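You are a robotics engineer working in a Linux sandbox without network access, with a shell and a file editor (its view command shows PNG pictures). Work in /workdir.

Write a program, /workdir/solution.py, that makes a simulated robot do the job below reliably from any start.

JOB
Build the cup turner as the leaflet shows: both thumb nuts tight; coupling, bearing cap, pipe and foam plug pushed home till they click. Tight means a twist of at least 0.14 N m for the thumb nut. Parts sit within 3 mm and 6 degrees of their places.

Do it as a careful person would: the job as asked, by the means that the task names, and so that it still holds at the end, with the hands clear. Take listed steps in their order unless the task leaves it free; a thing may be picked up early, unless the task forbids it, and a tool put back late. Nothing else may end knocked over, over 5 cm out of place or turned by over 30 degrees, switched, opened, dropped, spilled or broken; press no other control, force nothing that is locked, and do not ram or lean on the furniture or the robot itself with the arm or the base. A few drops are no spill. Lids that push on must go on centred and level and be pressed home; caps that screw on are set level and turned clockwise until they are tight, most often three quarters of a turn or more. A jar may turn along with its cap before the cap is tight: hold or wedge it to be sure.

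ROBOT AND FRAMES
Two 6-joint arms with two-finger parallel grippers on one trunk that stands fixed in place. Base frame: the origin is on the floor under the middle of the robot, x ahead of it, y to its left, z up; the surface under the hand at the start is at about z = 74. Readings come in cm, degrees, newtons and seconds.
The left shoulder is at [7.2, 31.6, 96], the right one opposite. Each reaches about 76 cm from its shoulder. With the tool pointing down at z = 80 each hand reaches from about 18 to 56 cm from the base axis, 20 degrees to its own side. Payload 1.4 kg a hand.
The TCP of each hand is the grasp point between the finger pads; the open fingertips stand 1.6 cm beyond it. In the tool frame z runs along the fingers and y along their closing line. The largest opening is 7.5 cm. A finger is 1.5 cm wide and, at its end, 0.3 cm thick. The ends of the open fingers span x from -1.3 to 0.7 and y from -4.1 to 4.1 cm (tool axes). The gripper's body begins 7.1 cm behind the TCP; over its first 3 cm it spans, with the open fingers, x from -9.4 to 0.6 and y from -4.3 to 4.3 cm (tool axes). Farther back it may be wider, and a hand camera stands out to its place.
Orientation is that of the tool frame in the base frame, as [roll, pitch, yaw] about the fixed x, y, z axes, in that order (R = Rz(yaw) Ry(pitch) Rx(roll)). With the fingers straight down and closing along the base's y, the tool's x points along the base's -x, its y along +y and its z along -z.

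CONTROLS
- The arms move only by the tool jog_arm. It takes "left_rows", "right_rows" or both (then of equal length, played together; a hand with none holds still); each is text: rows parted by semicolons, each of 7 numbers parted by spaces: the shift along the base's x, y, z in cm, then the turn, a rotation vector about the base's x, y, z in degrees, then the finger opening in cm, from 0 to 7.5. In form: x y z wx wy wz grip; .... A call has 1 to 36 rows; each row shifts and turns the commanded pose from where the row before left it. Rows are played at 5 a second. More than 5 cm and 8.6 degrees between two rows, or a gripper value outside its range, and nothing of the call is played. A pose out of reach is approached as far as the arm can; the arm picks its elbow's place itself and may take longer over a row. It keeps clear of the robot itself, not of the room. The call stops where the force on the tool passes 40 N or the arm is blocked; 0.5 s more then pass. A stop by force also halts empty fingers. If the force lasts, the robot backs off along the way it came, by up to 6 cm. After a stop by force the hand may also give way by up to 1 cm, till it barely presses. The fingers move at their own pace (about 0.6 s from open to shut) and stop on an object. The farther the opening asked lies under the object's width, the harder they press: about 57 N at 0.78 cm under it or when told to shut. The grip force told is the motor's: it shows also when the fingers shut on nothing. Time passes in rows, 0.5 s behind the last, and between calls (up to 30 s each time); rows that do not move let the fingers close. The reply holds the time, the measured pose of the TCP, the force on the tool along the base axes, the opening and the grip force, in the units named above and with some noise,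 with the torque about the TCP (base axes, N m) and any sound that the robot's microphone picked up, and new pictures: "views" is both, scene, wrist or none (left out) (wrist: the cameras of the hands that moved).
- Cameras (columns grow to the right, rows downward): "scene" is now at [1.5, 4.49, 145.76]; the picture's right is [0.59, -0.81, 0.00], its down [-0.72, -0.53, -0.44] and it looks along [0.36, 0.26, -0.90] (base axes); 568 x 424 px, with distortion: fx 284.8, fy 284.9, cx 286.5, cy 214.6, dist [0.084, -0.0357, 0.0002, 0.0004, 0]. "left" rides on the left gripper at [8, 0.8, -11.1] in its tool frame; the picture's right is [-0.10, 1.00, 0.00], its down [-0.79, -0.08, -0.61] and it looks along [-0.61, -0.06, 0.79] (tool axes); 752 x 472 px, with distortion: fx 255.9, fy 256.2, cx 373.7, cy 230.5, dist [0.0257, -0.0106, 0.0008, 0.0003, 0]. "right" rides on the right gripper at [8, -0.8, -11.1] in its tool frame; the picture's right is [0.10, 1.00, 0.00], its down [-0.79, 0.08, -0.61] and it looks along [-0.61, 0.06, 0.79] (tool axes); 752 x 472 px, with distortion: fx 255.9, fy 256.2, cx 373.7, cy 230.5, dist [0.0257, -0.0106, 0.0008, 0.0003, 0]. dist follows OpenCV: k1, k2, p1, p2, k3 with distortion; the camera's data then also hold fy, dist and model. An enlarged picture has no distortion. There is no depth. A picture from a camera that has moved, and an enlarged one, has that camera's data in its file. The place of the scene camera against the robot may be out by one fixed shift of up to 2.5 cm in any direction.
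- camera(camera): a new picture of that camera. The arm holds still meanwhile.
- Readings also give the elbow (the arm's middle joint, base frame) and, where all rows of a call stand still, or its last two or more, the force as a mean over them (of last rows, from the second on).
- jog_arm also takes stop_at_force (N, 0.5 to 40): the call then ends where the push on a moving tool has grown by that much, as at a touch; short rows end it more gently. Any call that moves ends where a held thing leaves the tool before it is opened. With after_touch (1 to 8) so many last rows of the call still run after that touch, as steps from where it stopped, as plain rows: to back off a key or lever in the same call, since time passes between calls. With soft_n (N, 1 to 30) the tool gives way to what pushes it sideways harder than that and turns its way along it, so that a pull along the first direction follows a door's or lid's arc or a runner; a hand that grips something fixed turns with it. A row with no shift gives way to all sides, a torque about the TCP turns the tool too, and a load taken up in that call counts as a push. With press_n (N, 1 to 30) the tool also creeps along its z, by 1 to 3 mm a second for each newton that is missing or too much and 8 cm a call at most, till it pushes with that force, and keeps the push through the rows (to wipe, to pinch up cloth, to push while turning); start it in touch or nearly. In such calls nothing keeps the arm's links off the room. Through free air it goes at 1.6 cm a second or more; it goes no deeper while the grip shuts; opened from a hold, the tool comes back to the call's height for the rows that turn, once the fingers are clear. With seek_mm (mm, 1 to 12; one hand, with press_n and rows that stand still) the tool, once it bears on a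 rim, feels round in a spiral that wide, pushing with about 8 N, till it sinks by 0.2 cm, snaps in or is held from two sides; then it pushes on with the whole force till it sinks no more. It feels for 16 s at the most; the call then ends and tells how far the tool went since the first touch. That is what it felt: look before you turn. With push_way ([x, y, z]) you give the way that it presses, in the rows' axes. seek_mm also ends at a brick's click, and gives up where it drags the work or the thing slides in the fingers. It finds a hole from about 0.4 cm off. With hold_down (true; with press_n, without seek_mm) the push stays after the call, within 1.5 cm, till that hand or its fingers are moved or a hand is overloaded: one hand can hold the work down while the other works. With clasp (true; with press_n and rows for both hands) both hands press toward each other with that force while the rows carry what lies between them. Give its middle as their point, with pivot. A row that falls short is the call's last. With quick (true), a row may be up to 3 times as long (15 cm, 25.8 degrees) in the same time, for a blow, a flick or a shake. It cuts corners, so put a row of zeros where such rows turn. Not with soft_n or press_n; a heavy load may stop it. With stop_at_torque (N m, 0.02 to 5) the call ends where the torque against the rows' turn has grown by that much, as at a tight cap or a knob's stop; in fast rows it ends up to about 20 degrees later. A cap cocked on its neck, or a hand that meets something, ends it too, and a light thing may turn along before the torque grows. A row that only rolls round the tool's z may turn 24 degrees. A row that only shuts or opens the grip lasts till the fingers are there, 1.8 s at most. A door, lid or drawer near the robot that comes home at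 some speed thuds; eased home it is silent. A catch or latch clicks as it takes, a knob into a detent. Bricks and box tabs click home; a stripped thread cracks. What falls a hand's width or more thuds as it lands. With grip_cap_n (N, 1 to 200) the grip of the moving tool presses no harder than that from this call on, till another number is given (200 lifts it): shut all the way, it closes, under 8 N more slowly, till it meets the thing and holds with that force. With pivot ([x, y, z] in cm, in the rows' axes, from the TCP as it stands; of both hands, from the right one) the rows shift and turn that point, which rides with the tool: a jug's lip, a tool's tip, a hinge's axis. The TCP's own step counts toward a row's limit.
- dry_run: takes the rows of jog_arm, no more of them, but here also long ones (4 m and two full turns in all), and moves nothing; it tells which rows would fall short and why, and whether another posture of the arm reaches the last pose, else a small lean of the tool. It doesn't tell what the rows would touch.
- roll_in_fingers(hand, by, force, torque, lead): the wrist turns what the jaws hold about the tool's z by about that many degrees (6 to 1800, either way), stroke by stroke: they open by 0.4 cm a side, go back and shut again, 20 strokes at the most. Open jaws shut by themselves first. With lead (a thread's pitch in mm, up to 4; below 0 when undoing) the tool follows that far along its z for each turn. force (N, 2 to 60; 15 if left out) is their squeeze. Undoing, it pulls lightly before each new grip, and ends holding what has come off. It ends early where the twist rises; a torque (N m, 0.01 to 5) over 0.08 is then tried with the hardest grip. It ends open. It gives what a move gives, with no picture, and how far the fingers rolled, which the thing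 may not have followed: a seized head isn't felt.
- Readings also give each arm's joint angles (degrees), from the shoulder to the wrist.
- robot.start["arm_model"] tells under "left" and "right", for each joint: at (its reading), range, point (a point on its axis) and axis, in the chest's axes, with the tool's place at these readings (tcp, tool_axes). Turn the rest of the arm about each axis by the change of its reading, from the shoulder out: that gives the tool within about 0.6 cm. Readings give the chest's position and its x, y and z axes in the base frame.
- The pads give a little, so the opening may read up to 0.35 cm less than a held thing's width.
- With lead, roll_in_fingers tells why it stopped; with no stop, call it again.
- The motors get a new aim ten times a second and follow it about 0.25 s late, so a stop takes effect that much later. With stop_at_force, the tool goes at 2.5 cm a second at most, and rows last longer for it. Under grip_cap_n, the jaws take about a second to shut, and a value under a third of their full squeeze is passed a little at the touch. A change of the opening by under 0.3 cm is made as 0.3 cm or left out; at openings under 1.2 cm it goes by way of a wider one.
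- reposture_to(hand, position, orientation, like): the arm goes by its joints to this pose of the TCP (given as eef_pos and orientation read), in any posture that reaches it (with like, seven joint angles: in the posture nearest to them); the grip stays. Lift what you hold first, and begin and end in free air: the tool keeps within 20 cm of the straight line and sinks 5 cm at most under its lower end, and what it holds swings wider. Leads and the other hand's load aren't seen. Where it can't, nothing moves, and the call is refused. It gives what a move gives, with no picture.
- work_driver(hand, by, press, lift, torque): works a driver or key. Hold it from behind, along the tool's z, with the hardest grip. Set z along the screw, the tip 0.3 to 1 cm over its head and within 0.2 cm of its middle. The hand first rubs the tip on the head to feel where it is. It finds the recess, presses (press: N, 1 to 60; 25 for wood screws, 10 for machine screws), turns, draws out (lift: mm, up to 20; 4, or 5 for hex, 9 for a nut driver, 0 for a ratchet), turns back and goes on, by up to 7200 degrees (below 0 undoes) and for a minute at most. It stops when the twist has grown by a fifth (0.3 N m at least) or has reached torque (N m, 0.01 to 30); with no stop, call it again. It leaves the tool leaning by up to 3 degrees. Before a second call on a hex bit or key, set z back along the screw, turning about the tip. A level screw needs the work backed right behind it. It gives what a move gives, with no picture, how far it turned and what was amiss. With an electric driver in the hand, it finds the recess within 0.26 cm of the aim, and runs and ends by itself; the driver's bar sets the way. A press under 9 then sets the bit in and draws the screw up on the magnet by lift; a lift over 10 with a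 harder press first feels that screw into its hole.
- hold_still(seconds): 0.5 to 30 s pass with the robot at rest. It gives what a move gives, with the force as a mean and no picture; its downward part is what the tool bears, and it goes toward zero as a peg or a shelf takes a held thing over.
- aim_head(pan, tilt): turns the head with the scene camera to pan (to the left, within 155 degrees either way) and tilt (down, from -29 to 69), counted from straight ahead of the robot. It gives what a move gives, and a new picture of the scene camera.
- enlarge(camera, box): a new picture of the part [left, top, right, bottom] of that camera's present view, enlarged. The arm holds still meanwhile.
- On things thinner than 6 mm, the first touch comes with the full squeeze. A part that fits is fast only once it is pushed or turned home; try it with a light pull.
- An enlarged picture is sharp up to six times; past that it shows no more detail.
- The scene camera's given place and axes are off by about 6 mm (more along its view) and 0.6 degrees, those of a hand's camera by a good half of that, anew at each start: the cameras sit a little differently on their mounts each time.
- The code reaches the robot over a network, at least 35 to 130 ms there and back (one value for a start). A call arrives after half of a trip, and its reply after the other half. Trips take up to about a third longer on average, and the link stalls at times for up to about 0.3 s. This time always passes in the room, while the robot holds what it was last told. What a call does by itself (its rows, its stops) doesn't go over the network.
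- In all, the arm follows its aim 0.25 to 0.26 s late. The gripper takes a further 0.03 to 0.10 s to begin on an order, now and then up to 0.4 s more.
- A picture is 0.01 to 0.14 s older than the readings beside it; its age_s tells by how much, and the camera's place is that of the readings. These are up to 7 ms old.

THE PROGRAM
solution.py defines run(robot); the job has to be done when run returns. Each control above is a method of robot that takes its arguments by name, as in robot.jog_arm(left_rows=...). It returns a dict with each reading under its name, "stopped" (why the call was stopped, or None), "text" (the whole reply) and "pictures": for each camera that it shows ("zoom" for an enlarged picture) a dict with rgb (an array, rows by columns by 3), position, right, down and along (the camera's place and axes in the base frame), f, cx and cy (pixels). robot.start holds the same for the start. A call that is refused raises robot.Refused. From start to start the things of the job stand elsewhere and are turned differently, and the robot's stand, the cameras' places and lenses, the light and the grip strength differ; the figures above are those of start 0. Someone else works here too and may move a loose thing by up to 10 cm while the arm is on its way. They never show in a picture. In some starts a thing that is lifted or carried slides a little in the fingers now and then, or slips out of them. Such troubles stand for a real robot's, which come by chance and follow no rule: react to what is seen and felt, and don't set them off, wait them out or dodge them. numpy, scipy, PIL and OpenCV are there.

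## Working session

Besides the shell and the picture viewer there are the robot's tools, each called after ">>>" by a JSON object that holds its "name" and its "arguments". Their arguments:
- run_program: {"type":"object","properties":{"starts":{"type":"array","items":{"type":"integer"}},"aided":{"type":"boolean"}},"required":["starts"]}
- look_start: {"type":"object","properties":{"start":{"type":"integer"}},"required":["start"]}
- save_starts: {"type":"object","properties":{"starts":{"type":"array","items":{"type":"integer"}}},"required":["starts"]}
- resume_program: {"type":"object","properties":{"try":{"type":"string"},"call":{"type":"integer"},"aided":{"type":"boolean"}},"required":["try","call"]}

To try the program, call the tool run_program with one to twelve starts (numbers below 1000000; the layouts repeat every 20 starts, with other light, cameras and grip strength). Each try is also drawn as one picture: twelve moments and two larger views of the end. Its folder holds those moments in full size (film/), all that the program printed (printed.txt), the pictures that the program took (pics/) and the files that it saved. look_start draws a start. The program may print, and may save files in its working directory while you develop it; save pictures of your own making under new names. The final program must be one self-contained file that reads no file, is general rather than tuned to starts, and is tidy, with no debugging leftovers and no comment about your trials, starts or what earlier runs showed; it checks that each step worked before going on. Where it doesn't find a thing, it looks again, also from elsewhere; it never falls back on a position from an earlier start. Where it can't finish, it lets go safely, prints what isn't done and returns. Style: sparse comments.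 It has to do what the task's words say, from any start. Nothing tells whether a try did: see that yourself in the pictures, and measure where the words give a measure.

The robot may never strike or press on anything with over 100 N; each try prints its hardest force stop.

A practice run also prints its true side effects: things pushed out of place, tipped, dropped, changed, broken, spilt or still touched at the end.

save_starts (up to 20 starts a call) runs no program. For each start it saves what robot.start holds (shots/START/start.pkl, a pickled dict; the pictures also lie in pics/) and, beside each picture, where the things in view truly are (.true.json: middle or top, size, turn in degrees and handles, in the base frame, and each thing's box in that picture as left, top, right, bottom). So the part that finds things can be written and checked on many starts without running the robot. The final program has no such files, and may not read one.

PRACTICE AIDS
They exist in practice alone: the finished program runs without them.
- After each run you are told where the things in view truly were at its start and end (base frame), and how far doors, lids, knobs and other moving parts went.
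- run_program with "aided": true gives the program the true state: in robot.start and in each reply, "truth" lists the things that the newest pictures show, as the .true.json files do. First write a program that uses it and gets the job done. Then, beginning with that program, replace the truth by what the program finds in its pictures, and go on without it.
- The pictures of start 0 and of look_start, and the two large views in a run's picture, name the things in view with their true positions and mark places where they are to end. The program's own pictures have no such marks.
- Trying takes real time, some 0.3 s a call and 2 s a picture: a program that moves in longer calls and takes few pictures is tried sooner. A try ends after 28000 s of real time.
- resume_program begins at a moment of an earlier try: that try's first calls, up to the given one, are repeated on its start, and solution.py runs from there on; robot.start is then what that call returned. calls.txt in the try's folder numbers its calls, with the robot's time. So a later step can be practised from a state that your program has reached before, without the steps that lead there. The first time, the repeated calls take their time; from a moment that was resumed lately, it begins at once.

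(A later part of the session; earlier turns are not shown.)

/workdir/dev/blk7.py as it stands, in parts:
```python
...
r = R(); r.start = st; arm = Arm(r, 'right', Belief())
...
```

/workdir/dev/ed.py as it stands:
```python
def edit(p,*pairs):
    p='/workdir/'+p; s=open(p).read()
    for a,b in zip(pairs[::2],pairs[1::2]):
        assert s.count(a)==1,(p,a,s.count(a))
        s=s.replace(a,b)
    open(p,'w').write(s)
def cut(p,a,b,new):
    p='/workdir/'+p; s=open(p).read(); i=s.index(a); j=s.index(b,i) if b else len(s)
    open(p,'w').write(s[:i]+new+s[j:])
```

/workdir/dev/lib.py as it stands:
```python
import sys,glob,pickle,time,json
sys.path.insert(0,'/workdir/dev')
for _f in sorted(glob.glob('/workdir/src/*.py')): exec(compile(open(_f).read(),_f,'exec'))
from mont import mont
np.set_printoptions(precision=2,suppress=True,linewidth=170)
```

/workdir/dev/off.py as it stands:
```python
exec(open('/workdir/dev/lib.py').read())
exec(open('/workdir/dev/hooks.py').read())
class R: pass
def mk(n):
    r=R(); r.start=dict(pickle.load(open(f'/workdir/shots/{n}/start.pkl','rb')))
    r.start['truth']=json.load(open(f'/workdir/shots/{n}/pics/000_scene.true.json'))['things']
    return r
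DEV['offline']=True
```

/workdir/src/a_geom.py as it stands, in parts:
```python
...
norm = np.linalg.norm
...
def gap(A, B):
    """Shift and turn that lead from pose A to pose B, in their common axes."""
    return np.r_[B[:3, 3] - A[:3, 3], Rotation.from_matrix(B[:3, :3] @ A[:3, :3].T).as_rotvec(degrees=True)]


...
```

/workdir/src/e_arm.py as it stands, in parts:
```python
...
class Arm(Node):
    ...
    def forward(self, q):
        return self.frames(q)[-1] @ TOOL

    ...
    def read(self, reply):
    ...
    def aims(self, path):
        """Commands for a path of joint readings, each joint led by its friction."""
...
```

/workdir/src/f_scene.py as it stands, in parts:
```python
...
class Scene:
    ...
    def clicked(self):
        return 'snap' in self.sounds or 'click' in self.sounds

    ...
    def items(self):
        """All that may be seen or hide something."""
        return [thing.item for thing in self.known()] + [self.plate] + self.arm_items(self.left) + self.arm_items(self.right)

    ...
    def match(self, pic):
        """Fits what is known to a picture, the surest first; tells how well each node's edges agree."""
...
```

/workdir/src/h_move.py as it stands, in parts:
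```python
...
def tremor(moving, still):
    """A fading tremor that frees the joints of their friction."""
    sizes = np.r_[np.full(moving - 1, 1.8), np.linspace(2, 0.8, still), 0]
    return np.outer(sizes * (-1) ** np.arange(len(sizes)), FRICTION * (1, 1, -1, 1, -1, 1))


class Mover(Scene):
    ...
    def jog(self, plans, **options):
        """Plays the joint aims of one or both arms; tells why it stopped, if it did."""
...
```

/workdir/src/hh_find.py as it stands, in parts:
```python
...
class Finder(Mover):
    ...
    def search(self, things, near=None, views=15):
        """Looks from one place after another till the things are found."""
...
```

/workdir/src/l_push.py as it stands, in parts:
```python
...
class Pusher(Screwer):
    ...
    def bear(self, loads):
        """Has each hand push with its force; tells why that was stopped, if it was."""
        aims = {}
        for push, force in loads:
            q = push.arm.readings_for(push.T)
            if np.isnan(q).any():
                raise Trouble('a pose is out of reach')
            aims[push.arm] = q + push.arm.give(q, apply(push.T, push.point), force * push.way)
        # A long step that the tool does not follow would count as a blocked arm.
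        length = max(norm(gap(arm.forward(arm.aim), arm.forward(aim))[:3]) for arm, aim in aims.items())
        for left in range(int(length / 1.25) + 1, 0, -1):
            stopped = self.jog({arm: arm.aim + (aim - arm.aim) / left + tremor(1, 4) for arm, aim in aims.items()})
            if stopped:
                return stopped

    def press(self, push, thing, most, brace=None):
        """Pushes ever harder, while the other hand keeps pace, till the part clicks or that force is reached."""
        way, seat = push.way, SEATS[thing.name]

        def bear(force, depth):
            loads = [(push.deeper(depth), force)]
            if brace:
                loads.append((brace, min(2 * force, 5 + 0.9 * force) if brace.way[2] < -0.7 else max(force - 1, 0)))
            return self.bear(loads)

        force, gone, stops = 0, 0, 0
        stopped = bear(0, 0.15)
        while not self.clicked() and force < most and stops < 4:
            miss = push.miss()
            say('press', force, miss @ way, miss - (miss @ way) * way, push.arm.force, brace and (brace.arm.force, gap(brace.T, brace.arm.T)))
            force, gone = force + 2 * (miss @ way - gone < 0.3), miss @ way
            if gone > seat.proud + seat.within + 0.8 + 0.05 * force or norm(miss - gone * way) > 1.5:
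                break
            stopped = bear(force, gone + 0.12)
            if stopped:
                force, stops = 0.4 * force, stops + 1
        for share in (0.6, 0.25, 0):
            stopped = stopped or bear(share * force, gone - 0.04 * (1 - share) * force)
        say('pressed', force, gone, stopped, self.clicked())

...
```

```bash
cd /workdir && export OMP_NUM_THREADS=1 && python dev/blk7.py 058_start64 706 736 | cut -c1-190; grep -h "blocked" runs/057_start4[05]/log.txt runs/057_start53/log.txt runs/058_start{67,70,72,73,78}/log.txt | grep jog_arm | cut -c1-130; grep -h "blocked" runs/057_start54/log.txt | grep jog_arm | cut -c1-130 | head -5
```

```text
  709 dt 1.6 step 0.8 lag0 1.5 2.5deg lag 1.6 mv 0.05 rows [2.3, 3.2, 2.5, 1.8, 0.7] dq [ 0.3 -0.7 -0.2 -1.5 -0.7 -0.1] F [-0.3, -1.6, -1.5]
  710 dt 1.6 step 0.8 lag0 0.8 0.9deg lag 0.7 mv 0.05 rows [2.3, 3.2, 2.5, 1.8, 0.7] dq [ 0.1 -0.5 -0.2 -0.2 -0.2 -0.1] F [1.1, 2.2, -0.9]
  711 dt 1.7 step 0.8 lag0 1.4 2.8deg lag 1.3 mv 0.14 rows [1.7, 3.2, 2.5, 1.8, 0.7] dq [ 0.2 -0.9  0.5 -2.2 -1.  -0.2] F [1.6, 0.0, -1.4]
  712 dt 1.6 step 0.8 lag0 2.1 4.2deg lag 2.1 mv 0.08 rows [1.7, 3.2, 2.5, 1.8, 0.7] dq [ 0.4 -1.2  0.8 -3.4 -1.5  0. ] F [-1.4, -6.3, -2.6]
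  713 dt 1.7 step 0.9 lag0 2.9 5.7deg lag 2.8 mv 0.16 rows [1.7, 3.2, 2.5, 1.8, 0.7] dq [ 0.6 -1.1  0.  -4.1 -2.1 -0. ] F [-0.5, -3.7, -2.3]
  714 dt 1.6 step 0.9 lag0 3.6 7.1deg lag 3.6 mv 0.10 rows [1.7, 3.3, 2.5, 1.8, 0.7] dq [ 0.8 -1.1 -0.4 -4.8 -2.6  0.1] F [1.7, 0.9, 1.2]
  715 dt 1.6 step 0.9 lag0 4.5 8.6deg lag 4.4 mv 0.06 rows [1.7, 3.3, 2.6, 1.8, 0.7] dq [ 1.  -1.  -0.8 -5.8 -3.2  0. ] F [0.9, -2.8, 0.3]
  716 dt 1.6 step 0.9 lag0 5.3 10.5deg lag 5.2 mv 0.08 rows [1.8, 3.3, 2.6, 1.8, 0.7] dq [ 1.3 -1.1 -0.8 -7.4 -3.8  0. ] F [0.2, -5.9, -1.6]
B 717 dt 2.1 step 0.8 lag0 6.1 12.0deg lag 6.9 mv 0.82 rows [1.7, 3.3, 2.6, 1.8, 0.7] dq [ 1.4 -1.  -1.3 -8.3 -4.6 -0. ] F [-1.4, 0.0, -0.1]
  718 dt 1.6 step 1.1 lag0 1.1 2.7deg lag 0.8 mv 0.50 rows [1.7, 3.2, 2.5, 1.8, 0.7] dq [ 0.2 -0.8  1.2 -2.8 -1.2 -0.1] F [-0.3, -3.3, 0.4]
  719 dt 1.9 step 1.1 lag0 1.8 3.7deg lag 1.7 mv 0.13 rows [1.7, 3.2, 2.5, 1.8, 0.7] dq [ 0.5 -1.3  1.  -2.9 -1.5 -0.2] F [2.6, 3.6, 1.9]
  720 dt 1.6 step 1.1 lag0 2.8 5.7deg lag 2.9 mv 0.08 rows [1.7, 3.2, 2.5, 1.8, 0.7] dq [ 0.6 -1.4  0.6 -4.  -2.7  0. ] F [-0.7, -4.7, -0.9]
B 721 dt 2.1 step 1.1 lag0 4.0 8.1deg lag 4.3 mv 0.38 rows [1.7, 3.3, 2.5, 1.8, 0.7] dq [ 0.9 -1.9  1.2 -6.2 -3.4  0.1] F [1.4, 0.4, -0.2]
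  722 dt 1.6 step 1.2 lag0 1.2 2.3deg lag 1.0 mv 0.17 rows [1.7, 3.2, 2.5, 1.8, 0.7] dq [ 0.3 -0.2 -0.3 -1.4 -1.1  0.1] F [-1.0, -4.4, -1.1]
  723 dt 1.6 step 1.2 lag0 2.2 4.1deg lag 2.1 mv 0.13 rows [1.8, 3.2, 2.5, 1.8, 0.7] dq [ 0.6 -0.4 -0.9 -2.  -1.8  0.1] F [0.3, -3.1, 0.7]
  724 dt 1.6 step 1.2 lag0 3.3 6.2deg lag 3.2 mv 0.09 rows [1.8, 3.2, 2.5, 1.8, 0.7] dq [ 0.8 -0.7 -0.9 -3.5 -2.7  0.2] F [0.9, -2.2, 0.1]
  725 dt 1.6 step 0.4 lag0 3.5 6.0deg lag 3.4 mv 0.09 rows [1.9, 3.3, 2.5, 1.8, 0.7] dq [ 1.   0.4 -3.  -2.4 -2.3  0.3] F [-0.3, -7.3, 0.0]
  726 dt 1.7 step 0.8 lag0 4.2 8.0deg lag 4.2 mv 0.06 rows [1.7, 3.3, 2.6, 1.8, 0.7] dq [ 1.3 -0.4 -1.4 -5.3 -2.7 -0.2] F [-2.7, -8.9, 1.7]
B 727 dt 2.1 step 0.8 lag0 5.1 9.4deg lag 5.4 mv 0.34 rows [1.7, 3.3, 2.6, 1.8, 0.7] dq [ 1.5 -0.4 -1.9 -6.  -3.3 -0.1] F [-0.8, -0.2, 0.9]
  728 dt 1.6 step 0.9 lag0 0.9 1.9deg lag 0.9 mv 0.10 rows [1.7, 3.2, 2.5, 1.8, 0.7] dq [ 0.2 -0.3  0.  -1.4 -0.8 -0. ] F [-1.2, -3.3, 0.9]
  729 dt 1.6 step 1.0 lag0 1.8 3.6deg lag 1.7 mv 0.12 rows [1.7, 3.2, 2.5, 1.8, 0.7] dq [ 0.5 -0.5 -0.  -2.5 -1.3  0.1] F [1.1, -0.1, 0.8]
  730 dt 1.6 step 1.0 lag0 2.7 5.3deg lag 2.6 mv 0.06 rows [1.7, 3.2, 2.5, 1.8, 0.7] dq [ 0.8 -0.8  0.1 -3.9 -1.9  0. ] F [0.0, -3.3, -0.8]
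  731 dt 1.6 step 1.0 lag0 3.6 7.0deg lag 3.5 mv 0.12 rows [1.7, 3.3, 2.5, 1.8, 0.7] dq [ 1.  -1.  -0.1 -5.1 -2.6 -0.1] F [2.5, 1.5, 1.5]
  732 dt 1.6 step 0.9 lag0 4.4 8.3deg lag 4.4 mv 0.04 rows [1.8, 3.3, 2.6, 1.8, 0.7] dq [ 1.3 -0.5 -1.5 -5.3 -3.1  0.1] F [-0.6, -6.6, 0.8]
  733 dt 1.6 step 0.9 lag0 5.3 10.0deg lag 5.3 mv 0.09 rows [1.8, 3.3, 2.6, 1.8, 0.7] dq [ 1.6 -0.4 -1.9 -6.5 -3.5  0.2] F [1.6, -6.0, -1.0]
  734 dt 1.6 step 0.8 lag0 6.1 11.7deg lag 6.1 mv 0.05 rows [1.7, 3.3, 2.6, 1.9, 0.7] dq [ 1.8 -0.5 -1.8 -8.1 -3.9  0. ] F [-0.7, -10.7, -0.8]
B 735 dt 2.2 step 0.8 lag0 6.9 13.4deg lag 7.4 mv 0.51 rows [1.7, 3.4, 2.6, 1.9, 0.7] dq [ 2.  -0.8 -1.5 -9.6 -4.4  0. ] F [-0.7, -0.4, -0.1]
[751 1822s]     jog_arm stopped in row 5 (right hand): the arm was blocked; the commanded pose is now the measured one
[706 1702s]     jog_arm stopped in row 5 (right hand): the arm was blocked; the commanded pose is now the measured one
[712 1712s]     jog_arm stopped in row 6 (right hand): the arm was blocked; the commanded pose is now the measured one
[880 2129s]     jog_arm heard: snap | stopped in row 5 (right hand): the arm was blocked; the commanded pose is now the measured o
[412 954s]     jog_arm left hand out of reach, approached as far as the arm can: row 1 (row 1: the arm would meet the other arm; s
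[418 962s]     jog_arm left hand out of reach, approached as far as the arm can: row 1 (row 1: the arm would meet the other arm; s
[425 972s]     jog_arm left hand out of reach, approached as far as the arm can: row 1 (row 1: the arm would meet the other arm; s
[433 982s]     jog_arm left hand out of reach, approached as far as the arm can: row 1 (row 1: the arm would meet the other arm; s
[404 915s]     jog_arm stopped in row 5 (right hand): the arm was blocked; the commanded pose is now the measured one
[411 926s]     jog_arm stopped in row 5 (right hand): the arm was blocked; the commanded pose is now the measured one
[420 941s]     jog_arm stopped in row 5 (right hand): the arm was blocked; the commanded pose is now the measured one
[429 956s]     jog_arm stopped in row 5 (right hand): the arm was blocked; the commanded pose is now the measured one
[638 1468s]     jog_arm stopped in row 5 (right hand): the arm was blocked; the commanded pose is now the measured one
[647 1483s]     jog_arm heard: snap | stopped in row 5 (right hand): the arm was blocked; the commanded pose is now the measured o
[388 899s]     jog_arm stopped in row 6 (left hand): the arm was blocked; the commanded pose is now the measured one
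[742 1781s]     jog_arm stopped in row 5 (right hand): the arm was blocked; the commanded pose is now the measured one
[843 2004s]     jog_arm heard: snap | stopped in row 5 (right hand): the arm was blocked; the commanded pose is now the measured o
[592 1402s]     jog_arm stopped in row 5 (right hand): the arm was blocked; the commanded pose is now the measured one
[602 1419s]     jog_arm heard: snap | stopped in row 5 (right hand): the arm was blocked; the commanded pose is now the measured o
[668 1616s]     jog_arm stopped in row 5 (right hand): the arm was blocked; the commanded pose is now the measured one
[673 1624s]     jog_arm stopped in row 5 (right hand): the arm was blocked; the commanded pose is now the measured one
[674 1627s]     jog_arm stopped in row 6 (right hand): the arm was blocked; the commanded pose is now the measured one
[677 1632s]     jog_arm stopped in row 5 (right hand): the arm was blocked; the commanded pose is now the measured one
[705 1704s]     jog_arm stopped in row 5 (right hand): the arm was blocked; the commanded pose is now the measured one
```

```bash
cd /workdir && export OMP_NUM_THREADS=1 && for r in 058_start64 057_start54 058_start70 058_start73 058_start78 057_start45; do python dev/blk7.py $r 1 2000 > /tmp/b_$r.txt; done; python - <<'E'
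import re,glob,numpy as np
for f in sorted(glob.glob('/tmp/b_05*.txt')):
    R=[]
    for l in open(f):
        m=re.match(r'(B| ) (\d+) dt (\S+) step (\S+) lag0 (\S+) (\S+)deg lag (\S+) mv (\S+) rows (\[.*?\]) dq (\[.*?\]) F (\[.*\])',l)
        if not m: continue
        F=np.array(eval(m[11])); 
        if float(m[4])<1.6 and float(m[5])>3.0: R.append((m[1],int(m[2]),float(m[5]),float(m[7]),round(float(np.linalg.norm(F)),1),float(m[4])))
    print(f)
    print(' blocked lag0', sorted(r[2] for r in R if r[0]=='B'))
    for lo,hi in ((3,3.8),(3.8,5),(5,7),(7,20)):
        print('  ',lo,hi,sorted(r[4] for r in R if r[0]!='B' and lo<r[3]<=hi)[:14])
E
```

```text
/tmp/b_057_start45.txt
 blocked lag0 []
   3 3.8 []
   3.8 5 [3.6, 10.1, 10.3]
   5 7 [11.1, 11.9]
   7 20 []
/tmp/b_057_start54.txt
 blocked lag0 []
   3 3.8 [7.7, 8.7]
   3.8 5 []
   5 7 [10.3, 10.8, 11.9]
   7 20 [12.0]
/tmp/b_058_start64.txt
 blocked lag0 [4.0, 4.0, 4.6, 4.7, 4.7, 4.8, 5.1, 5.2, 5.9, 5.9, 5.9, 5.9, 6.1, 6.2, 6.3, 6.4, 6.8, 6.9, 6.9, 7.3, 8.5]
   3 3.8 [1.5, 2.0, 2.1, 2.3, 2.4, 2.8, 2.8, 2.8, 3.3, 3.5, 4.0, 4.0, 5.7, 5.8]
   3.8 5 [2.2, 3.0, 3.0, 3.2, 3.5, 3.5, 3.7, 4.6, 4.7, 4.7, 5.5, 5.9, 6.2, 6.7]
   5 7 [5.8, 6.0, 6.1, 6.3, 6.9, 7.4, 7.9, 8.1, 8.2, 8.5, 8.6, 8.7, 8.7, 9.9]
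   7 20 [11.6, 11.8, 12.5, 14.4]
/tmp/b_058_start70.txt
 blocked lag0 [5.6, 6.4, 6.8, 7.4, 7.7, 8.1]
   3 3.8 [1.5, 2.8, 6.2, 6.5, 6.9, 7.8, 7.9, 8.0]
   3.8 5 [3.5, 4.7, 5.2, 5.3, 5.5, 5.9, 7.2, 7.2, 7.6, 7.8, 8.9, 10.5]
   5 7 [4.7, 6.8, 8.1, 8.4, 8.6, 8.7, 10.0, 10.2, 10.3, 10.6, 11.2, 13.8]
   7 20 [11.5]
/tmp/b_058_start73.txt
 blocked lag0 [10.1]
   3 3.8 [3.7, 6.3, 8.7]
   3.8 5 [5.2, 5.4, 7.6, 7.6, 8.4, 9.3, 9.4, 10.4]
   5 7 [6.0, 9.3, 9.6, 9.8, 10.4, 10.5, 10.7, 11.1, 11.2, 11.8, 12.1, 12.3, 12.4, 12.9]
   7 20 [7.1, 10.5, 11.0, 11.0, 13.4, 14.7]
/tmp/b_058_start78.txt
 blocked lag0 [8.5, 9.8]
   3 3.8 [1.6, 3.3, 7.5]
   3.8 5 [3.2, 4.5, 6.2, 7.0, 9.3]
   5 7 [5.3, 6.0, 7.5, 8.1, 8.3, 9.5, 10.1, 10.3, 10.7, 11.0, 11.7, 12.2]
   7 20 [9.3, 14.3, 14.9, 15.3, 18.9]
```

```bash
cd /workdir && python - <<'E'
exec(open('/workdir/dev/ed.py').read())
edit('src/l_push.py', '''        # A long step that the tool does not follow would count as a blocked arm.
        length = max(norm(gap(arm.forward(arm.aim), arm.forward(aim))[:3]) for arm, aim in aims.items())
        for left in range(int(length / 1.25) + 1, 0, -1):
            stopped = self.jog({arm: arm.aim + (aim - arm.aim) / left + tremor(1, 4) for arm, aim in aims.items()})
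            if stopped:
                return stopped
''', '''        rows = int(max(norm(gap(arm.forward(arm.aim), arm.forward(aim))[:3]) for arm, aim in aims.items()) / 1.25) + 1
        shares = np.minimum(np.arange(1, rows + 5) / rows, 1)[:, None]
        return self.jog({arm: arm.aim + shares * (aim - arm.aim) + tremor(rows, 4) for arm, aim in aims.items()})
''', '''        force, gone, stops = 0, 0, 0
        stopped = bear(0, 0.15)
        while not self.clicked() and force < most and stops < 4:
''', '''        force, gone = 0, 0
        stopped = bear(0, 0.15)
        # A push that the joints' friction hides ends as "blocked", but only after it has been given in full.
        while not self.clicked() and force < most and (not stopped or 'blocked' in stopped):
''', '''            if stopped:
                force, stops = 0.4 * force, stops + 1
''', '')
E
grep -n "CHECKPOINT\|TROUBLE" runs/058_start79/log.txt | cut -c1-120 | sed -n 8,40p
```

```text
140:[164 361s] CHECKPOINT clamp bar
142:[167 365s] CHECKPOINT inspect
145:[170 373s] CHECKPOINT inspect
168:[192 411s] CHECKPOINT first nut
170:[195 417s] CHECKPOINT inspect
221:[267 599s] CHECKPOINT second nut
223:[270 604s] CHECKPOINT inspect
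277:[343 780s] CHECKPOINT coupling
309:[381 888s] TROUBLE the left arm was stopped
315:[392 912s] CHECKPOINT inspect
322:[404 940s] CHECKPOINT inspect
332:[418 984s] CHECKPOINT inspect
336:[421 991s] CHECKPOINT inspect
346:[434 1028s] CHECKPOINT inspect
354:[445 1069s] CHECKPOINT inspect
357:[448 1077s] CHECKPOINT inspect
408:[503 1211s] TROUBLE the coupling is not where it was
428:[522 1261s] CHECKPOINT inspect
431:[525 1267s] CHECKPOINT inspect
434:[525 1267s] TROUBLE no grip is found for the coupling
436:[526 1300s] TROUBLE no grip is found for the coupling
438:[527 1331s] TROUBLE no grip is found for the coupling
440:[528 1363s] TROUBLE no grip is found for the coupling
```

```bash
cd /workdir && sed -n 277,434p runs/058_start79/log.txt | grep -v "pic[0-9]" | cut -c1-230; grep -h "fed" runs/05[78]_start*/log.txt | wc -l
```

```text
[343 780s] CHECKPOINT coupling
[343 780s] ways coupling target (4 10) ((8.35 left False))
[345 787s]       refit 0.25 0.40 58 0.00
[345 787s]       refit 1.30 0.42 58 0.00
[345 787s]       refit 4 0.41 58 0.00
[347 790s]       refit 0.10 0.63 213 0.00
[353 804s] gripped coupling 2.70 2.59 [-0.    0.14 -0.15  0.19  0.    0.04]
[354 806s] lifted [-0.1  0.  -0.3] [-0.11  0.09  0.74  0.21  0.27  0.12]
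[355 807s] ways coupling target (1 0) ()
[355 807s] ways coupling outlet (1 0) ()
[355 807s] ways coupling outlet (1 0) ((35.44 left True))
[357 825s]       refit 0.25 0.68 71 0.07
[357 825s] hold [-0.05 -0.01 -0.04 -0.05 -0.3  -0.22] 0.00
[359 833s]       refit 0.25 0.61 60 0.05
[361 835s]       refit 0.10 0.49 209 0.11
[361 835s]       refit 1.30 0.58 209 0.18
[361 835s]       refit 4 0.61 209 0.22
[367 850s] gripped coupling 2.70 2.20 [-1.65 -0.5   1.19 -1.63  2.59 -1.93]
[370 860s] ways coupling target (0 1) ((12.95 right True))
[372 866s]       refit 0.25 0.56 48 0.15
[372 866s] hold [-0.06  0.    0.14 -0.14  0.51  0.02] -0.07
[374 874s]       refit 0.25 0.68 53 0.19
[376 876s]       refit 0.10 0.78 217 0.07
[381 888s]     jog_arm stopped in row 10 (right hand): the held thing left the tool; the commanded pose is now the measured one
[381 888s] TROUBLE the left arm was stopped
[386 907s] outlook 0 left (coup)
[388 907s]     coupling holder [34.11 -8.97] ((-23.97 0.44) (-33.91 0.41))
[389 907s]     coupling [49.75 -0.25] ((56.01 1.03) (41.07 0.87))
[392 912s] CHECKPOINT inspect
[392 912s]     inspect coupling [ 0.74  0.   -0.67] ((83.12 0.95 table 17 3) (32.49 0.72 table 18 3))
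[392 912s] ways coupling target (0 0) ()
[392 912s] nudge coupling left [-1.04 -3.86  0.  ] [ 0.2  -0.05 -0.98] 2.17
[394 921s]       refit 0.25 0.59 61 0.00
[404 940s] CHECKPOINT inspect
[404 940s]     inspect coupling [ 0.79  0.   -0.62] ((99.10 0.99 table 1 1) (39.70 0.74 table 1 1))
[404 940s] ways coupling target (0 0) ()
[404 940s] nudge coupling right [ 0. -4.  0.] [ 0.21  0.   -0.98] 0
[409 963s]       again False (base foam)
[409 963s]       refit 0.25 0.26 49 0.00
[409 963s]       refit 1.30 0.42 47 0.00
[409 963s]       refit 4 0.51 47 0.00
[418 984s] CHECKPOINT inspect
[418 984s]     inspect coupling [ 0.74  0.   -0.67] ((58.05 0.84 table 18 3) (19.82 0.67 table 1 1))
[420 991s]       again False (base pipe bush tray)
[421 991s] CHECKPOINT inspect
[421 991s]     inspect coupling [-0.13  0.73 -0.67] ((126.24 0.91 table 18 3) (65.14 0.86 table 3 3))
[421 991s] ways coupling target (0 6) ()
[421 991s] ways coupling outlet (0 6) ()
[421 991s] nudge coupling right [-1.04  3.86  0.  ] [-0.  0. -1.] 2.19
[423 1004s]       again False (leaflet)
[423 1004s]       refit 0.25 0.47 18 0.00
[423 1004s]       refit 1.30 0.60 21 0.00
[434 1028s] CHECKPOINT inspect
[434 1028s]     inspect coupling [ 0.74  0.   -0.67] ((95.91 0.99 table 17 3) (39.85 0.75 table 18 3) (9.09 0.66 B2 18 3))
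[434 1028s] ways coupling target (4 6) ()
[434 1028s] ways coupling outlet (4 6) ()
[434 1028s] nudge coupling right [ 0. -4.  0.] [-0.    0.26 -0.97] 1.88
[436 1052s]       refit 0.25 0.55 12 0.00
[445 1069s] CHECKPOINT inspect
[445 1069s]     inspect coupling [ 0.74  0.   -0.67] ((27.57 0.70 table 0 0))
[448 1077s] CHECKPOINT inspect
[448 1077s]     inspect coupling [-0.34  0.59 -0.73] ((65.40 0.85 table 1 1))
[448 1077s] ways coupling target (2 6) ((11.28 left False))
[452 1095s]       refit 0.25 0.51 73 0.00
[454 1097s]       refit 0.10 0.46 269 0.00
[454 1097s]       refit 1.30 0.47 275 0.00
[454 1097s]       refit 4 0.47 270 0.00
[460 1114s] gripped coupling 2.70 2.59 [ 0.14 -0.1  -0.1  -0.13 -0.19  0.25]
[461 1115s] lifted [ 1.9 -1.5  1.1] [-0.23  0.08  0.08  0.4   0.59  0.14]
[462 1117s] ways coupling target (1 0) ((6.22 left False))
[464 1124s]       refit 0.25 0.43 84 0.08
[464 1124s]       refit 1.30 0.45 87 0.19
[464 1124s]       refit 4 0.45 82 0.25
[468 1137s]       weigh right [ 0.15 -0.   -0.07  0.04  0.5   0.15] (0.45 0.30)
[468 1137s]       weigh right [ 0.15  0.   -0.07  0.09  0.53  0.16] (0.45 0.29)
[468 1137s]       weigh right [ 0.14  0.   -0.04  0.    0.37  0.03] (0.44 0.32)
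[468 1137s]       weigh right [ 0.06 -0.01  0.06 -0.06  0.1  -0.16] (0.43 0.32)
[468 1137s]       weigh right [0.91 0.   1.55 0.01 0.01 0.01] (0.23 0.10)
[468 1137s]       weigh right [1.21 0.   2.07 0.01 0.01 0.01] (0.24 0.13)
[468 1137s]       refit 0.05 0.69 109 0.00
[468 1137s] hold [ 0.14  0.   -0.06  0.01  0.3   0.02] 0.00
[475 1162s] try 0 [0. 0. 0.] 1.54
[476 1165s] fed -0.80 [0.9 0.  0.3] [-0.81 -0.25  0.2 ]
[476 1165s] touch right 5.02 [-0.04  0.5  -0.87] [ 0.02 -0.87 -0.5 ]
[478 1167s]       again False (coup)
[480 1173s] press 0 -0.07 [-0.13 -0.02 -0.22] [ 0.2  0.3 -0.8] ([ 0.6 -0.8  0. ] [ 0.24  0.09  0.26  0.49 -0.38 -0.33])
[482 1177s] press 2 0.19 [-0.22 -0.02 -0.17] [ 0.8 -2.4 -0.7] ([-1.7 -1.9  3.8] [ 0.06  0.15  0.15  0.2  -0.29 -0.38])
[484 1180s] press 4 0.38 [-0.28 -0.02 -0.12] [ 1.6 -4.7  0.2] ([-0.1  0.   9.4] [ 0.2  -0.03  0.09 -0.11 -0.04 -0.63])
[486 1183s] press 6 0.55 [-0.35 -0.02 -0.09] [ 1.  -6.2  1.6] ([-0.2  2.   9.6] [ 0.11 -0.04  0.08 -0.1  -0.21 -0.63])
[487 1184s] press 8 0.75 [-0.4  -0.02 -0.06] [ 0.8 -7.6  1. ] ([ 2.2  0.4 13.1] [ 0.08 -0.05  0.06 -0.1  -0.13 -0.68])
[488 1186s] press 10 0.91 [-0.48 -0.02 -0.04] [ -1.1 -10.    1.3] ([ 0.  -1.5 13.4] [ 0.04 -0.07  0.01 -0.4  -0.05 -0.63])
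[497 1200s] pressed 12 0.91 None False
[499 1202s]       refit 0.25 0.36 198 0.00
[499 1202s]       refit 1.30 0.36 197 0.00
[499 1202s]       refit 4 0.36 196 0.00
[499 1202s] stays -0.42 -0.49 [-0.41  0.4  -0.07]
[503 1211s]       again False (motor coup bar)
[503 1211s]       refit 0.25 0.17 84 0.00
[503 1211s]       refit 1.30 0.12 82 0.00
[503 1211s]       refit 4 0.22 76 0.00
[503 1211s] TROUBLE the coupling is not where it was
[509 1229s]       refit 0.25 0.11 288 0.00
[509 1229s]       refit 1.30 0.20 288 0.00
[509 1229s]       refit 4 0.22 266 0.00
[509 1229s]       refit 0.25 0.12 291 0.00
[509 1229s]       refit 1.30 0.21 254 0.00
[509 1229s]       refit 4 0.24 252 0.00
[510 1242s] outlook 0 left (coup)
[512 1242s]     coupling [40.   31.75] ((34.57 0.77) (23.43 0.73) (13.74 0.68))
[513 1242s]     coupling [54.5  27.75] ((-4.89 0.53) (-4.91 0.54) (-21.69 0.41))
[514 1242s]     coupling [41.5 47.5] ((3.41 0.65) (3.35 0.65) (-16.64 0.46))
[516 1253s] outlook 1 scene (coup)
[518 1253s]     coupling holder [34.63 -8.57] ((-7.14 0.49) (-14.45 0.43))
[519 1253s]     coupling [41.   31.25] ((29.28 0.94) (17.97 0.84))
[522 1261s] CHECKPOINT inspect
[522 1261s]     inspect coupling [ 0.1   0.59 -0.8 ] ((52.15 0.82 base 88 1) (41.27 0.80 base 91 1))
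[525 1267s] CHECKPOINT inspect
[525 1267s]     inspect coupling [ 0.7  -0.25 -0.67] ((111.15 0.86 base 87 2) (92.56 0.86 base 91 1))
[525 1267s] ways coupling target (0 0) ()
[525 1267s] TROUBLE no grip is found for the coupling
771
```

```bash
cd /workdir && ls dev | tr '\n' ' '; echo; sed -n 1,102p dev/hooks.py | cut -c1-220; cat dev/off.py | cut -c1-200; ls runs/058_start79 | tr '\n' ' ' | cut -c1-900
```

```text
blk.py blk2.py blk3.py blk4.py blk5.py blk6.py blk7.py blk8.py blk9.py build.py col.py d0.py d1.py d2.py d3.py dims0.py draw.py dry.py e1.py e2.py e3.py e4.py e5.py e6.py e7.py ed.py fr.py fr2.py fr3.py h1.py h2.py holds.py hooks.py lg.sh lib.py mock.py mont.py off.py old_geom.py old_mesh.py old_vision.py p1.py p2.py p3.py p4.py plot.py rect.py replay.py sec.sh sp.py sv.py t1.py t2.py t3.py t4.py t5.py t6.py t7.py t8.py t9.py tries.py ts.py vb.py x_common.py 
# ---- development hooks
import pickle, time, os, traceback
from PIL import Image
np.set_printoptions(precision=2, suppress=True, linewidth=170)
DEV = dict(n=0, calls=0, t=0.0, save=True, log=[], t0=time.time(), views=[], shots=0)

def fmt(v):
    if isinstance(v, (float, np.floating)): return f'{v:.2f}'
    if isinstance(v, (tuple, list)): return '(' + ' '.join(map(fmt, v)) + ')'
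    return str(v)
def say(*a):
    line = f"[{DEV['calls']} {DEV['t']:.0f}s] " + ' '.join(map(fmt, a))
    if a[0] == 'TROUBLE': DEV.setdefault('troubles', []).append(f"{DEV['calls']}:{a[1]}")
    if DEV.get('offline'): return print(line)
    with open('log.txt', 'a') as f: f.write(line + '\n')

def overlay(pic, tracks):
    im = pic.rgb.copy()
    for t in tracks:
        w = t.match(1.1)[1] if hasattr(t, 'offsets') else np.ones(len(t.pixels))
        for p, n, a in zip(t.pixels, t.normal, w):
            d = np.array([-n[1], n[0]])
            cv2.line(im, tuple(((p - d) * 16).astype(int).tolist()), tuple(((p + d) * 16).astype(int).tolist()),
                     (0, 255, 0) if a > 0.35 else (255, 0, 255), 1, cv2.LINE_AA, 4)
    return im

SHORT = {'motor upright': 'MU', 'pipe upright': 'PU', 'first board': 'B1', 'second board': 'B2', 'drip tray': 'tray', 'clamp bar': 'bar', 'first nut': 'n1', 'second nut': 'n2', 'bearing cap': 'cap', 'foam plug': 'foam', 
def nm(n):
    k = getattr(n, 'name', getattr(n, 'side', 'table'))
    return SHORT.get(k, k)

_register = Scene.register
def register(self, pic, *a, **k):
    t = time.time()
    before = {n: inv(pic.node.T) @ n.T for n in self.known()}
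    scores = _register(self, pic, *a, **k)
    DEV['n'] += 1
    cam = [k for k, v in self.cameras.items() if v is pic.node][0]
    txt = ' '.join(f"{nm(n)}:{s[0]:.2f}/{s[1]}" + (f"({norm((inv(pic.node.T) @ n.T - before[n])[:3, 3]):.2f})" if n in before else '') for n, s in scores.items())
    say(f"  pic{DEV['n']} {cam} x{pic.f[0] / self.lenses[cam].f[0]:.1f} {time.time() - t:.1f}s", txt)
    DEV['views'].append(dict(n=DEV['n'], shot=getattr(pic, 'shot', None), cam=cam, T=pic.node.T, things={t.name: t.T for t in self.known()}, offsets={t.name: t.item.offset for t in self.known()}, q=[a.true(a.q) for a in 
    if DEV['save']:
        others = self.items()
        tr = [t for t in (Track(pic, i, others) for i in others if i.node in scores and i.mesh is not getattr(i.node, 'body', 0)) if t.count]
        for t in tr: t.scan(3)
        Image.fromarray(overlay(pic, tr)).save(f"v{DEV['n']:03d}.jpg", quality=88)
    return scores
Scene.register = register

_pinit = Picture.__init__
def pinit(self, *a):
    _pinit(self, *a); self.shot = DEV['shots']
Picture.__init__ = pinit

_call = Scene.call
def call(self, name, **k):
    if len(DEV.get('troubles', [])) > globals().get('MAXT', 3) or DEV['t'] > globals().get('MAXS', 2500): raise RuntimeError('dev stop')
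    r = _call(self, name, **k)
    DEV['calls'] += 1
    DEV['shots'] += name in ('camera', 'enlarge', 'aim_head')
    DEV['t'] = r.get('t', DEV['t'])
    DEV['last'] = r if 't' in r else DEV.get('last')
    DEV['log'].append((name, k, {a: b for a, b in r.items() if a not in ('pictures', 'truth')}))
    extra = [l for l in r.get('text', '').split('\n') if l and not l.startswith(('left_', 'right_', 't:', 'chest', 'head pan', 'truth', 'left joints', 'right joints'))]
    if name not in ('camera', 'enlarge', 'aim_head') and ([l for l in extra if not l.startswith('stops so far')]): say('   ', name, ' | '.join(l for l in extra if not l.startswith('stops so far'))[:400])
    return r
Scene.call = call

def from_truth(s):
    tr = {}
    for t in s.robot.start['truth']: tr.setdefault(t['name'], []).append(t)
    def put(name, T, sg=(0.2, 0.2, 0.03, 0.2, 0.2, 1.5)): s.put(s.things[name], s.table, T, np.array(sg))
    def at(n, z=None, k=0):
        t = tr[n][k]
        return pose((*t['centre'][:2], t['centre'][2] if z is None else z), rot(t['yaw'] * Z))
    put('base', at('turner base', 74))
    M, P = at('motor parts board', 74), at('pipe parts board', 74)
    put('first board', M); put('second board', P)
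    for n, B, p in (('motor upright', M, (-8, 6, 1.8)), ('pipe upright', M, (-1, 6, 1.8)), ('motor', M, (6.33, 6, 5.0)),
                    ('coupling', P, (1.5, 1.5, 3.15)), ('bush', P, (8.5, 1.5, 3.6)), ('foam plug', P, (-6.7, 1.5, 4.7)), ('pipe', P, (0, 9.5, 2.87))):
        put(n, B @ pose(p), (0.25, 0.25, 0.04, 1, 1, 1.5))
    for n, m, k in (('drip tray', 'drip tray', 0), ('clamp bar', 'clamp bar', 0), ('first nut', 'thumb nut', 0), ('second nut', 'thumb nut', 1)):
        if m in tr and len(tr[m]) > k: put(n, at(m, k=k), (0.2, 0.2, 0.05, 0.5, 0.5, 1.5))

def tool(p, yaw=0, lean=0, side=0):
    return pose(p, rot(yaw * Z) @ rot(side * X) @ rot((180 - lean) * Y))

def key(s, n):
    if n is None: return None
    if isinstance(n, Thing): return n.name
    for k, v in (('left', s.left), ('right', s.right), ('table', s.table), ('head', s.head), ('trunk', s.head.parent.parent), ('lcam', s.left.camera), ('rcam', s.right.camera)):
        if v is n: return k
def unkey(s, k):
    return s.things.get(k) or {None: None, 'left': s.left, 'right': s.right, 'table': s.table, 'head': s.head, 'trunk': s.head.parent.parent, 'lcam': s.left.camera, 'rcam': s.right.camera}[k]
def simple(o): return {k: v for k, v in vars(o).items() if isinstance(v, (bool, int, float, str, np.ndarray, np.floating)) or v is None}
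def checkpoint(s, label):
    D = dict(start=DEV['start'], P=s.belief.P, mount=s.head.parent.local, calls=DEV['calls'], n=DEV['n'], scene=simple(s),
             nodes=[(key(s, n), key(s, n.parent) if isinstance(n, Thing) else None, simple(n)) for n in s.belief.nodes],
             held=[key(s, a.held) for a in s.arms], done=getattr(s, 'done', []), kits={k: (KITS.index(t.kit[0]), t.kit[1]) for k, t in s.things.items() if t.kit}, offsets={k: t.item.offset for k, t in s.things.items()})
    if not os.path.exists('start.pkl'): pickle.dump(dict(D['start']), open('start.pkl', 'wb'))
    del D['start']
    pickle.dump(D, open(f'ck_{DEV["calls"]}.pkl', 'wb')); say('CHECKPOINT', label)
exec(open('/workdir/dev/lib.py').read())
exec(open('/workdir/dev/hooks.py').read())
class R: pass
def mk(n):
    r=R(); r.start=dict(pickle.load(open(f'/workdir/shots/{n}/start.pkl','rb')))
    r.start['truth']=json.load(open(f'/workdir/shots/{n}/pics/000_scene.true.json'))['things']
    return r
DEV['offline']=True
calls.txt ck_105.pkl ck_108.pkl ck_113.pkl ck_140.pkl ck_164.pkl ck_167.pkl ck_170.pkl ck_192.pkl ck_195.pkl ck_267.pkl ck_270.pkl ck_343.pkl ck_35.pkl ck_392.pkl ck_404.pkl ck_418.pkl ck_421.pkl ck_434.pkl ck_445.pkl ck_448.pkl ck_51.pkl ck_522.pkl ck_525.pkl ck_82.pkl film film.png log.pkl log.txt pics printed.txt solution.py spy01.pkl spy02.pkl spy03.pkl spy04.pkl spy05.pkl spy06.pkl spy07.pkl spy08.pkl spy09.pkl spy10.pkl spy11.pkl spy12.pkl spy13.pkl spy14.pkl spy15.pkl start.pkl v001.jpg v002.jpg v003.jpg v004.jpg v005.jpg v006.jpg v007.jpg v008.jpg v009.jpg v010.jpg v011.jpg v012.jpg v013.jpg v014.jpg v015.jpg v016.jpg v017.jpg v018.jpg v019.jpg v020.jpg v021.jpg v022.jpg v023.jpg v024.jpg v025.jpg v026.jpg v027.jpg v028.jpg v029.jpg v030.jpg v031.jpg v032.jpg v033.jpg v034.jpg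 v035.jpg v036.jpg v037.jpg v038.jpg v039.jpg v040.jpg v041.jpg v042.jpg v043.jpg v044.jpg v045.jpg v046.
```

```bash
cd /workdir && sed -n 80,224p src/f_scene.py; grep -h "gripped" runs/05[678]_start*/log.txt | python3 -c "
import sys,re,collections
D=collections.defaultdict(list)
for l in sys.stdin:
    m=re.search(r'gripped (.*?) (\d\.\d+) (\d\.\d+) \[(.*)\]',l)
    if m:
        g=[float(x) for x in m[4].split()]
        D[m[1]].append((round(float(m[3])-float(m[2]),2), round(sum(x*x for x in g[:3])**.5,2)))
for k,v in D.items():
    d=sorted(x[0] for x in v); e=sorted(x[1] for x in v); print(k,len(v),d[:4],d[len(d)//2],d[-3:],'gap',e[len(e)//2],e[-3:])
"
```

```text
            ys = [self.robot.start[arm.side + '_eef_pos'][1] for arm in self.arms]
        return min(ys) - 24, max(ys) + 27

    def front(self):
        """An x from which on there is sure to be table."""
        return max([board.corners()[:, 0].min() for board in self.boards()], default=18)

    def put(self, thing, parent, T, sigma):
        """Sets the belief about a thing anew; sigma is in the parent's axes."""
        thing.parent, thing.local, thing.known = parent, inv(parent.T) @ T, True
        self.belief.reset(thing, sigma)

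    def attach(self, thing, parent, keep, sigma):
        """Lets a thing ride with another node; keep tells which of its six unknowns carry over."""
        T = thing.T
        J = np.kron(np.eye(2), parent.T[:3, :3].T) @ self.belief.slopes(thing, parent, T[:3, 3])
        self.belief.recast(thing, np.diag(keep) @ J)
        self.belief.loosen(thing, sigma)
        thing.parent, thing.local = parent, inv(parent.T) @ T

    def deposit(self, thing, support, T, sigma, teller):
        """Lays a thing on a support, at a place that shares the errors of the node that tells it."""
        self.put(thing, teller, T, np.zeros(6))
        self.attach(thing, support, (1, 1, 0, 0, 0, 1), sigma)

    def arm_items(self, arm):
        frames = arm.frames(arm.true(arm.q))
        limbs = [Item(mesh, Node(local=frames[link[0]])) for mesh, link in zip(self.limbs, arm.links)]
        return arm.finger_items() + [Item(arm.body, arm)] + limbs

    def items(self):
        """All that may be seen or hide something."""
        return [thing.item for thing in self.known()] + [self.plate] + self.arm_items(self.left) + self.arm_items(self.right)

    def aim_head(self, point):
        way = point - self.head.T[:3, 3]
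        tilt = np.clip(angle(way, Z) - 90, -29, 69)
        data = self.call('aim_head', pan=round(heading(point), 1), tilt=round(tilt, 1))['pictures']['scene']
        self.head.parent.local = camera_pose(data)
        self.belief.loosen(self.head, spread(0.02, 0.04))
        return Picture(data, self.head)

    def picture(self, camera, points=None, margin=1.0):
        """A new picture, enlarged so that it just shows the points."""
        lens = self.lenses[camera]
        if points is not None:
            pixels = np.clip(lens.project(points), 0, lens.size)
            border = margin * lens.f[0] / norm(np.mean(points, 0) - lens.node.T[:3, 3])
            half = max(((np.ptp(pixels, axis=0) / 2 + border) / lens.size).max(), 1 / 12) * lens.size
            if half[0] < 0.42 * lens.size[0]:
                middle = np.clip((pixels.min(0) + pixels.max(0)) / 2, half, lens.size - half)
                box_ = [int(round(v)) for v in (*(middle - half), *(middle + half))]
                return Picture(self.call('enlarge', camera=camera, box=box_)['pictures']['zoom'], lens.node)
        return Picture(self.call('camera', camera=camera)['pictures'][camera], lens.node)

    def close_look(self, camera, point, radius):
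        return self.register(self.picture(camera, point + radius * CUBE, 0))

    def in_view(self, camera, point, radius, share=0.6):
        """Whether the camera has a fair sight of what lies around the point."""
        lens = self.lenses[camera]
        local = apply(inv(lens.node.T), point + 0.6 * radius * CUBE * (1, 1, 0.5))
        if local[:, 2].min() < 3 or not lens.inside(lens.pixels(local)).all():
            return False
        return hidden(lens.node.T, self.items(), local - radius * unit(local)).mean() < share

    def register(self, pic):
        """Corrects the belief by a picture; what is not where it should be is sought again farther off."""
        before = self.belief.state()
        best = self.match(pic)
        for lost in (False, True):
            seen = {n: found for n, found in best.items() if isinstance(n, Thing) and found[1] >= 25}
            poor = [n for n, (score, _) in seen.items() if score < 0.32]
            lying = {n: count for n, (_, count) in seen.items() if not isinstance(n.parent, Arm)}
            if not poor or lost and sum(lying.get(n, 0) for n in poor) <= 0.4 * sum(lying.values()):
                break
            after, loose = self.belief.state(), set()
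            for node in poor + [pic.node.parent]:
                while isinstance(node, (Thing, Arm)):
                    loose.add(node)
                    node = node.parent
            self.belief.restore(before)
            for node in loose:
                self.belief.loosen(node, node.play(lost))
            found = self.match(pic)
            gains = {n: found.get(n, (0,))[0] - score for n, (score, _) in seen.items()}
            if max(gains[n] for n in poor) > 0.12 and sum(gains.values()) > 0.1 + 0.3 * lost:
                say('      again', lost, [nm(n) for n in poor])
                best = found
            else:
                self.belief.restore(after)
        return best

    def refit(self, thing, pic, play=0.25):
        """Corrects the belief by a picture, with ever more play for one thing; tells its agreement and its points."""
        before, best, was = self.belief.state(), None, thing.local
        for share in (play, 1.3, 4):
            self.belief.restore(before)
            self.belief.loosen(thing, share * thing.play())
            score, count = (self.match if best else self.register)(pic).get(thing, (0, 0))
            slide = norm((thing.local @ inv(was))[:3, 3]) * isinstance(thing.parent, Arm)
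            if not best or score > best[0] + 0.1 + 0.05 * slide ** 2 and count > 0.6 * best[1]:
                best = score, count, self.belief.state()
            say('      refit', share, score, count, slide)
            if best[0] > 0.5 or best[1] == 0:
                break
        self.belief.restore(best[2])
        return best[:2]

    def expect(self, thing, pic, play=0.25, least=0.3):
        """Forgets a thing that should show in the picture and does not."""
        score, count = self.refit(thing, pic, play)
        if count > 15 and score < least and not isinstance(thing.parent, Arm):
            thing.known = thing.fitted = False
            raise Trouble(f'the {thing.name} is not where it was')

    def match(self, pic):
        """Fits what is known to a picture, the surest first; tells how well each node's edges agree."""
        belief, others, scores = self.belief, self.items(), {}
        todo = [i for i in others if isinstance(i.node, Thing)]
        if pic.node is not self.head and pic.node.parent.opening > 0.8:
            todo += [i for i in others if i.node is pic.node.parent and i.mesh is not i.node.body]
        while todo:
            tracks = [t for t in (Track(pic, item, others) for item in todo) if t.count >= 10]
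            if not tracks:
                break
            blurs = np.array([belief.blur(t) for t in tracks])
            limit = 5 if blurs.min() < 5 else 1.7 * blurs.min()
            batch, todo = ([t for t, b in zip(tracks, blurs) if (b <= limit) == near] for near in (True, False))
            items, todo, before = [t.item for t in batch], [t.item for t in todo], belief.state()
            reach = np.clip(2.5 * blurs[blurs <= limit].max(), 3, 12)
            trials = []
            for step in [None] if limit == 5 else belief.leads(pic, batch, int(min(12 + 3 * limit, 120))):
                fitted = belief.fit(pic, items, others, reach, step)
                trials.append((agreement(fitted)[0], step, fitted, {i.node: agreement(fitted, i.node) for i in items},
                               belief.state()))
                belief.restore(before)
            overall, step, fitted, found, after = max(trials, key=lambda trial: trial[0])
            good = [i for i in items if found[i.node][0] > (0.5 if overall < 0.4 else 0.3 if step is None else 0.38)]
            if len(good) == len(items):
                belief.restore(after)
            elif good:
                belief.fit(pic, good, others, reach, step)
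            scores.update(found)
        return scores
bearing cap 114 [-0.16, -0.16, -0.16, -0.16] -0.14 [-0.07, -0.06, -0.05] gap 0.11 [0.24, 0.24, 0.24]
pipe 23 [-0.18, -0.18, -0.17, -0.17] -0.15 [-0.13, -0.13, -0.13] gap 0.11 [0.23, 0.25, 0.35]
foam plug 23 [-1.36, -1.35, -1.34, -1.34] -1.2 [-1.16, -1.15, -1.14] gap 0.11 [0.18, 0.21, 0.22]
base 26 [-0.04, -0.03, -0.03, -0.03] -0.02 [-0.02, -0.01, 0.0] gap 0.15 [0.25, 0.25, 0.28]
motor upright 23 [-0.05, -0.04, -0.04, -0.04] -0.03 [-0.02, -0.02, -0.01] gap 0.1 [0.19, 0.21, 0.39]
pipe upright 23 [-0.05, -0.05, -0.05, -0.05] -0.04 [-0.02, -0.02, -0.02] gap 0.08 [0.15, 0.17, 0.46]
drip tray 27 [-0.13, -0.13, -0.12, -0.11] -0.1 [-0.09, -0.08, -0.07] gap 0.1 [0.2, 0.21, 0.54]
motor 23 [-0.09, -0.08, -0.08, -0.08] -0.07 [-0.06, -0.06, -0.06] gap 0.1 [0.13, 0.14, 0.21]
clamp bar 25 [-0.13, -0.12, -0.12, -0.12] -0.11 [-0.09, -0.08, -0.07] gap 0.09 [0.17, 0.25, 0.29]
first nut 25 [-0.18, -0.18, -0.17, -0.17] -0.15 [-0.12, -0.12, -0.12] gap 0.1 [0.13, 0.13, 0.14]
second nut 26 [-0.18, -0.18, -0.17, -0.17] -0.16 [-0.12, -0.12, -0.12] gap 0.1 [0.2, 0.21, 0.28]
coupling 31 [-0.5, -0.14, -0.14, -0.14] -0.13 [-0.11, -0.11, -0.1] gap 0.13 [0.29, 0.29, 2.09]
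bush 23 [-0.07, -0.07, -0.07, -0.07] -0.06 [-0.04, -0.04, -0.04] gap 0.12 [0.23, 0.28, 0.33]
```

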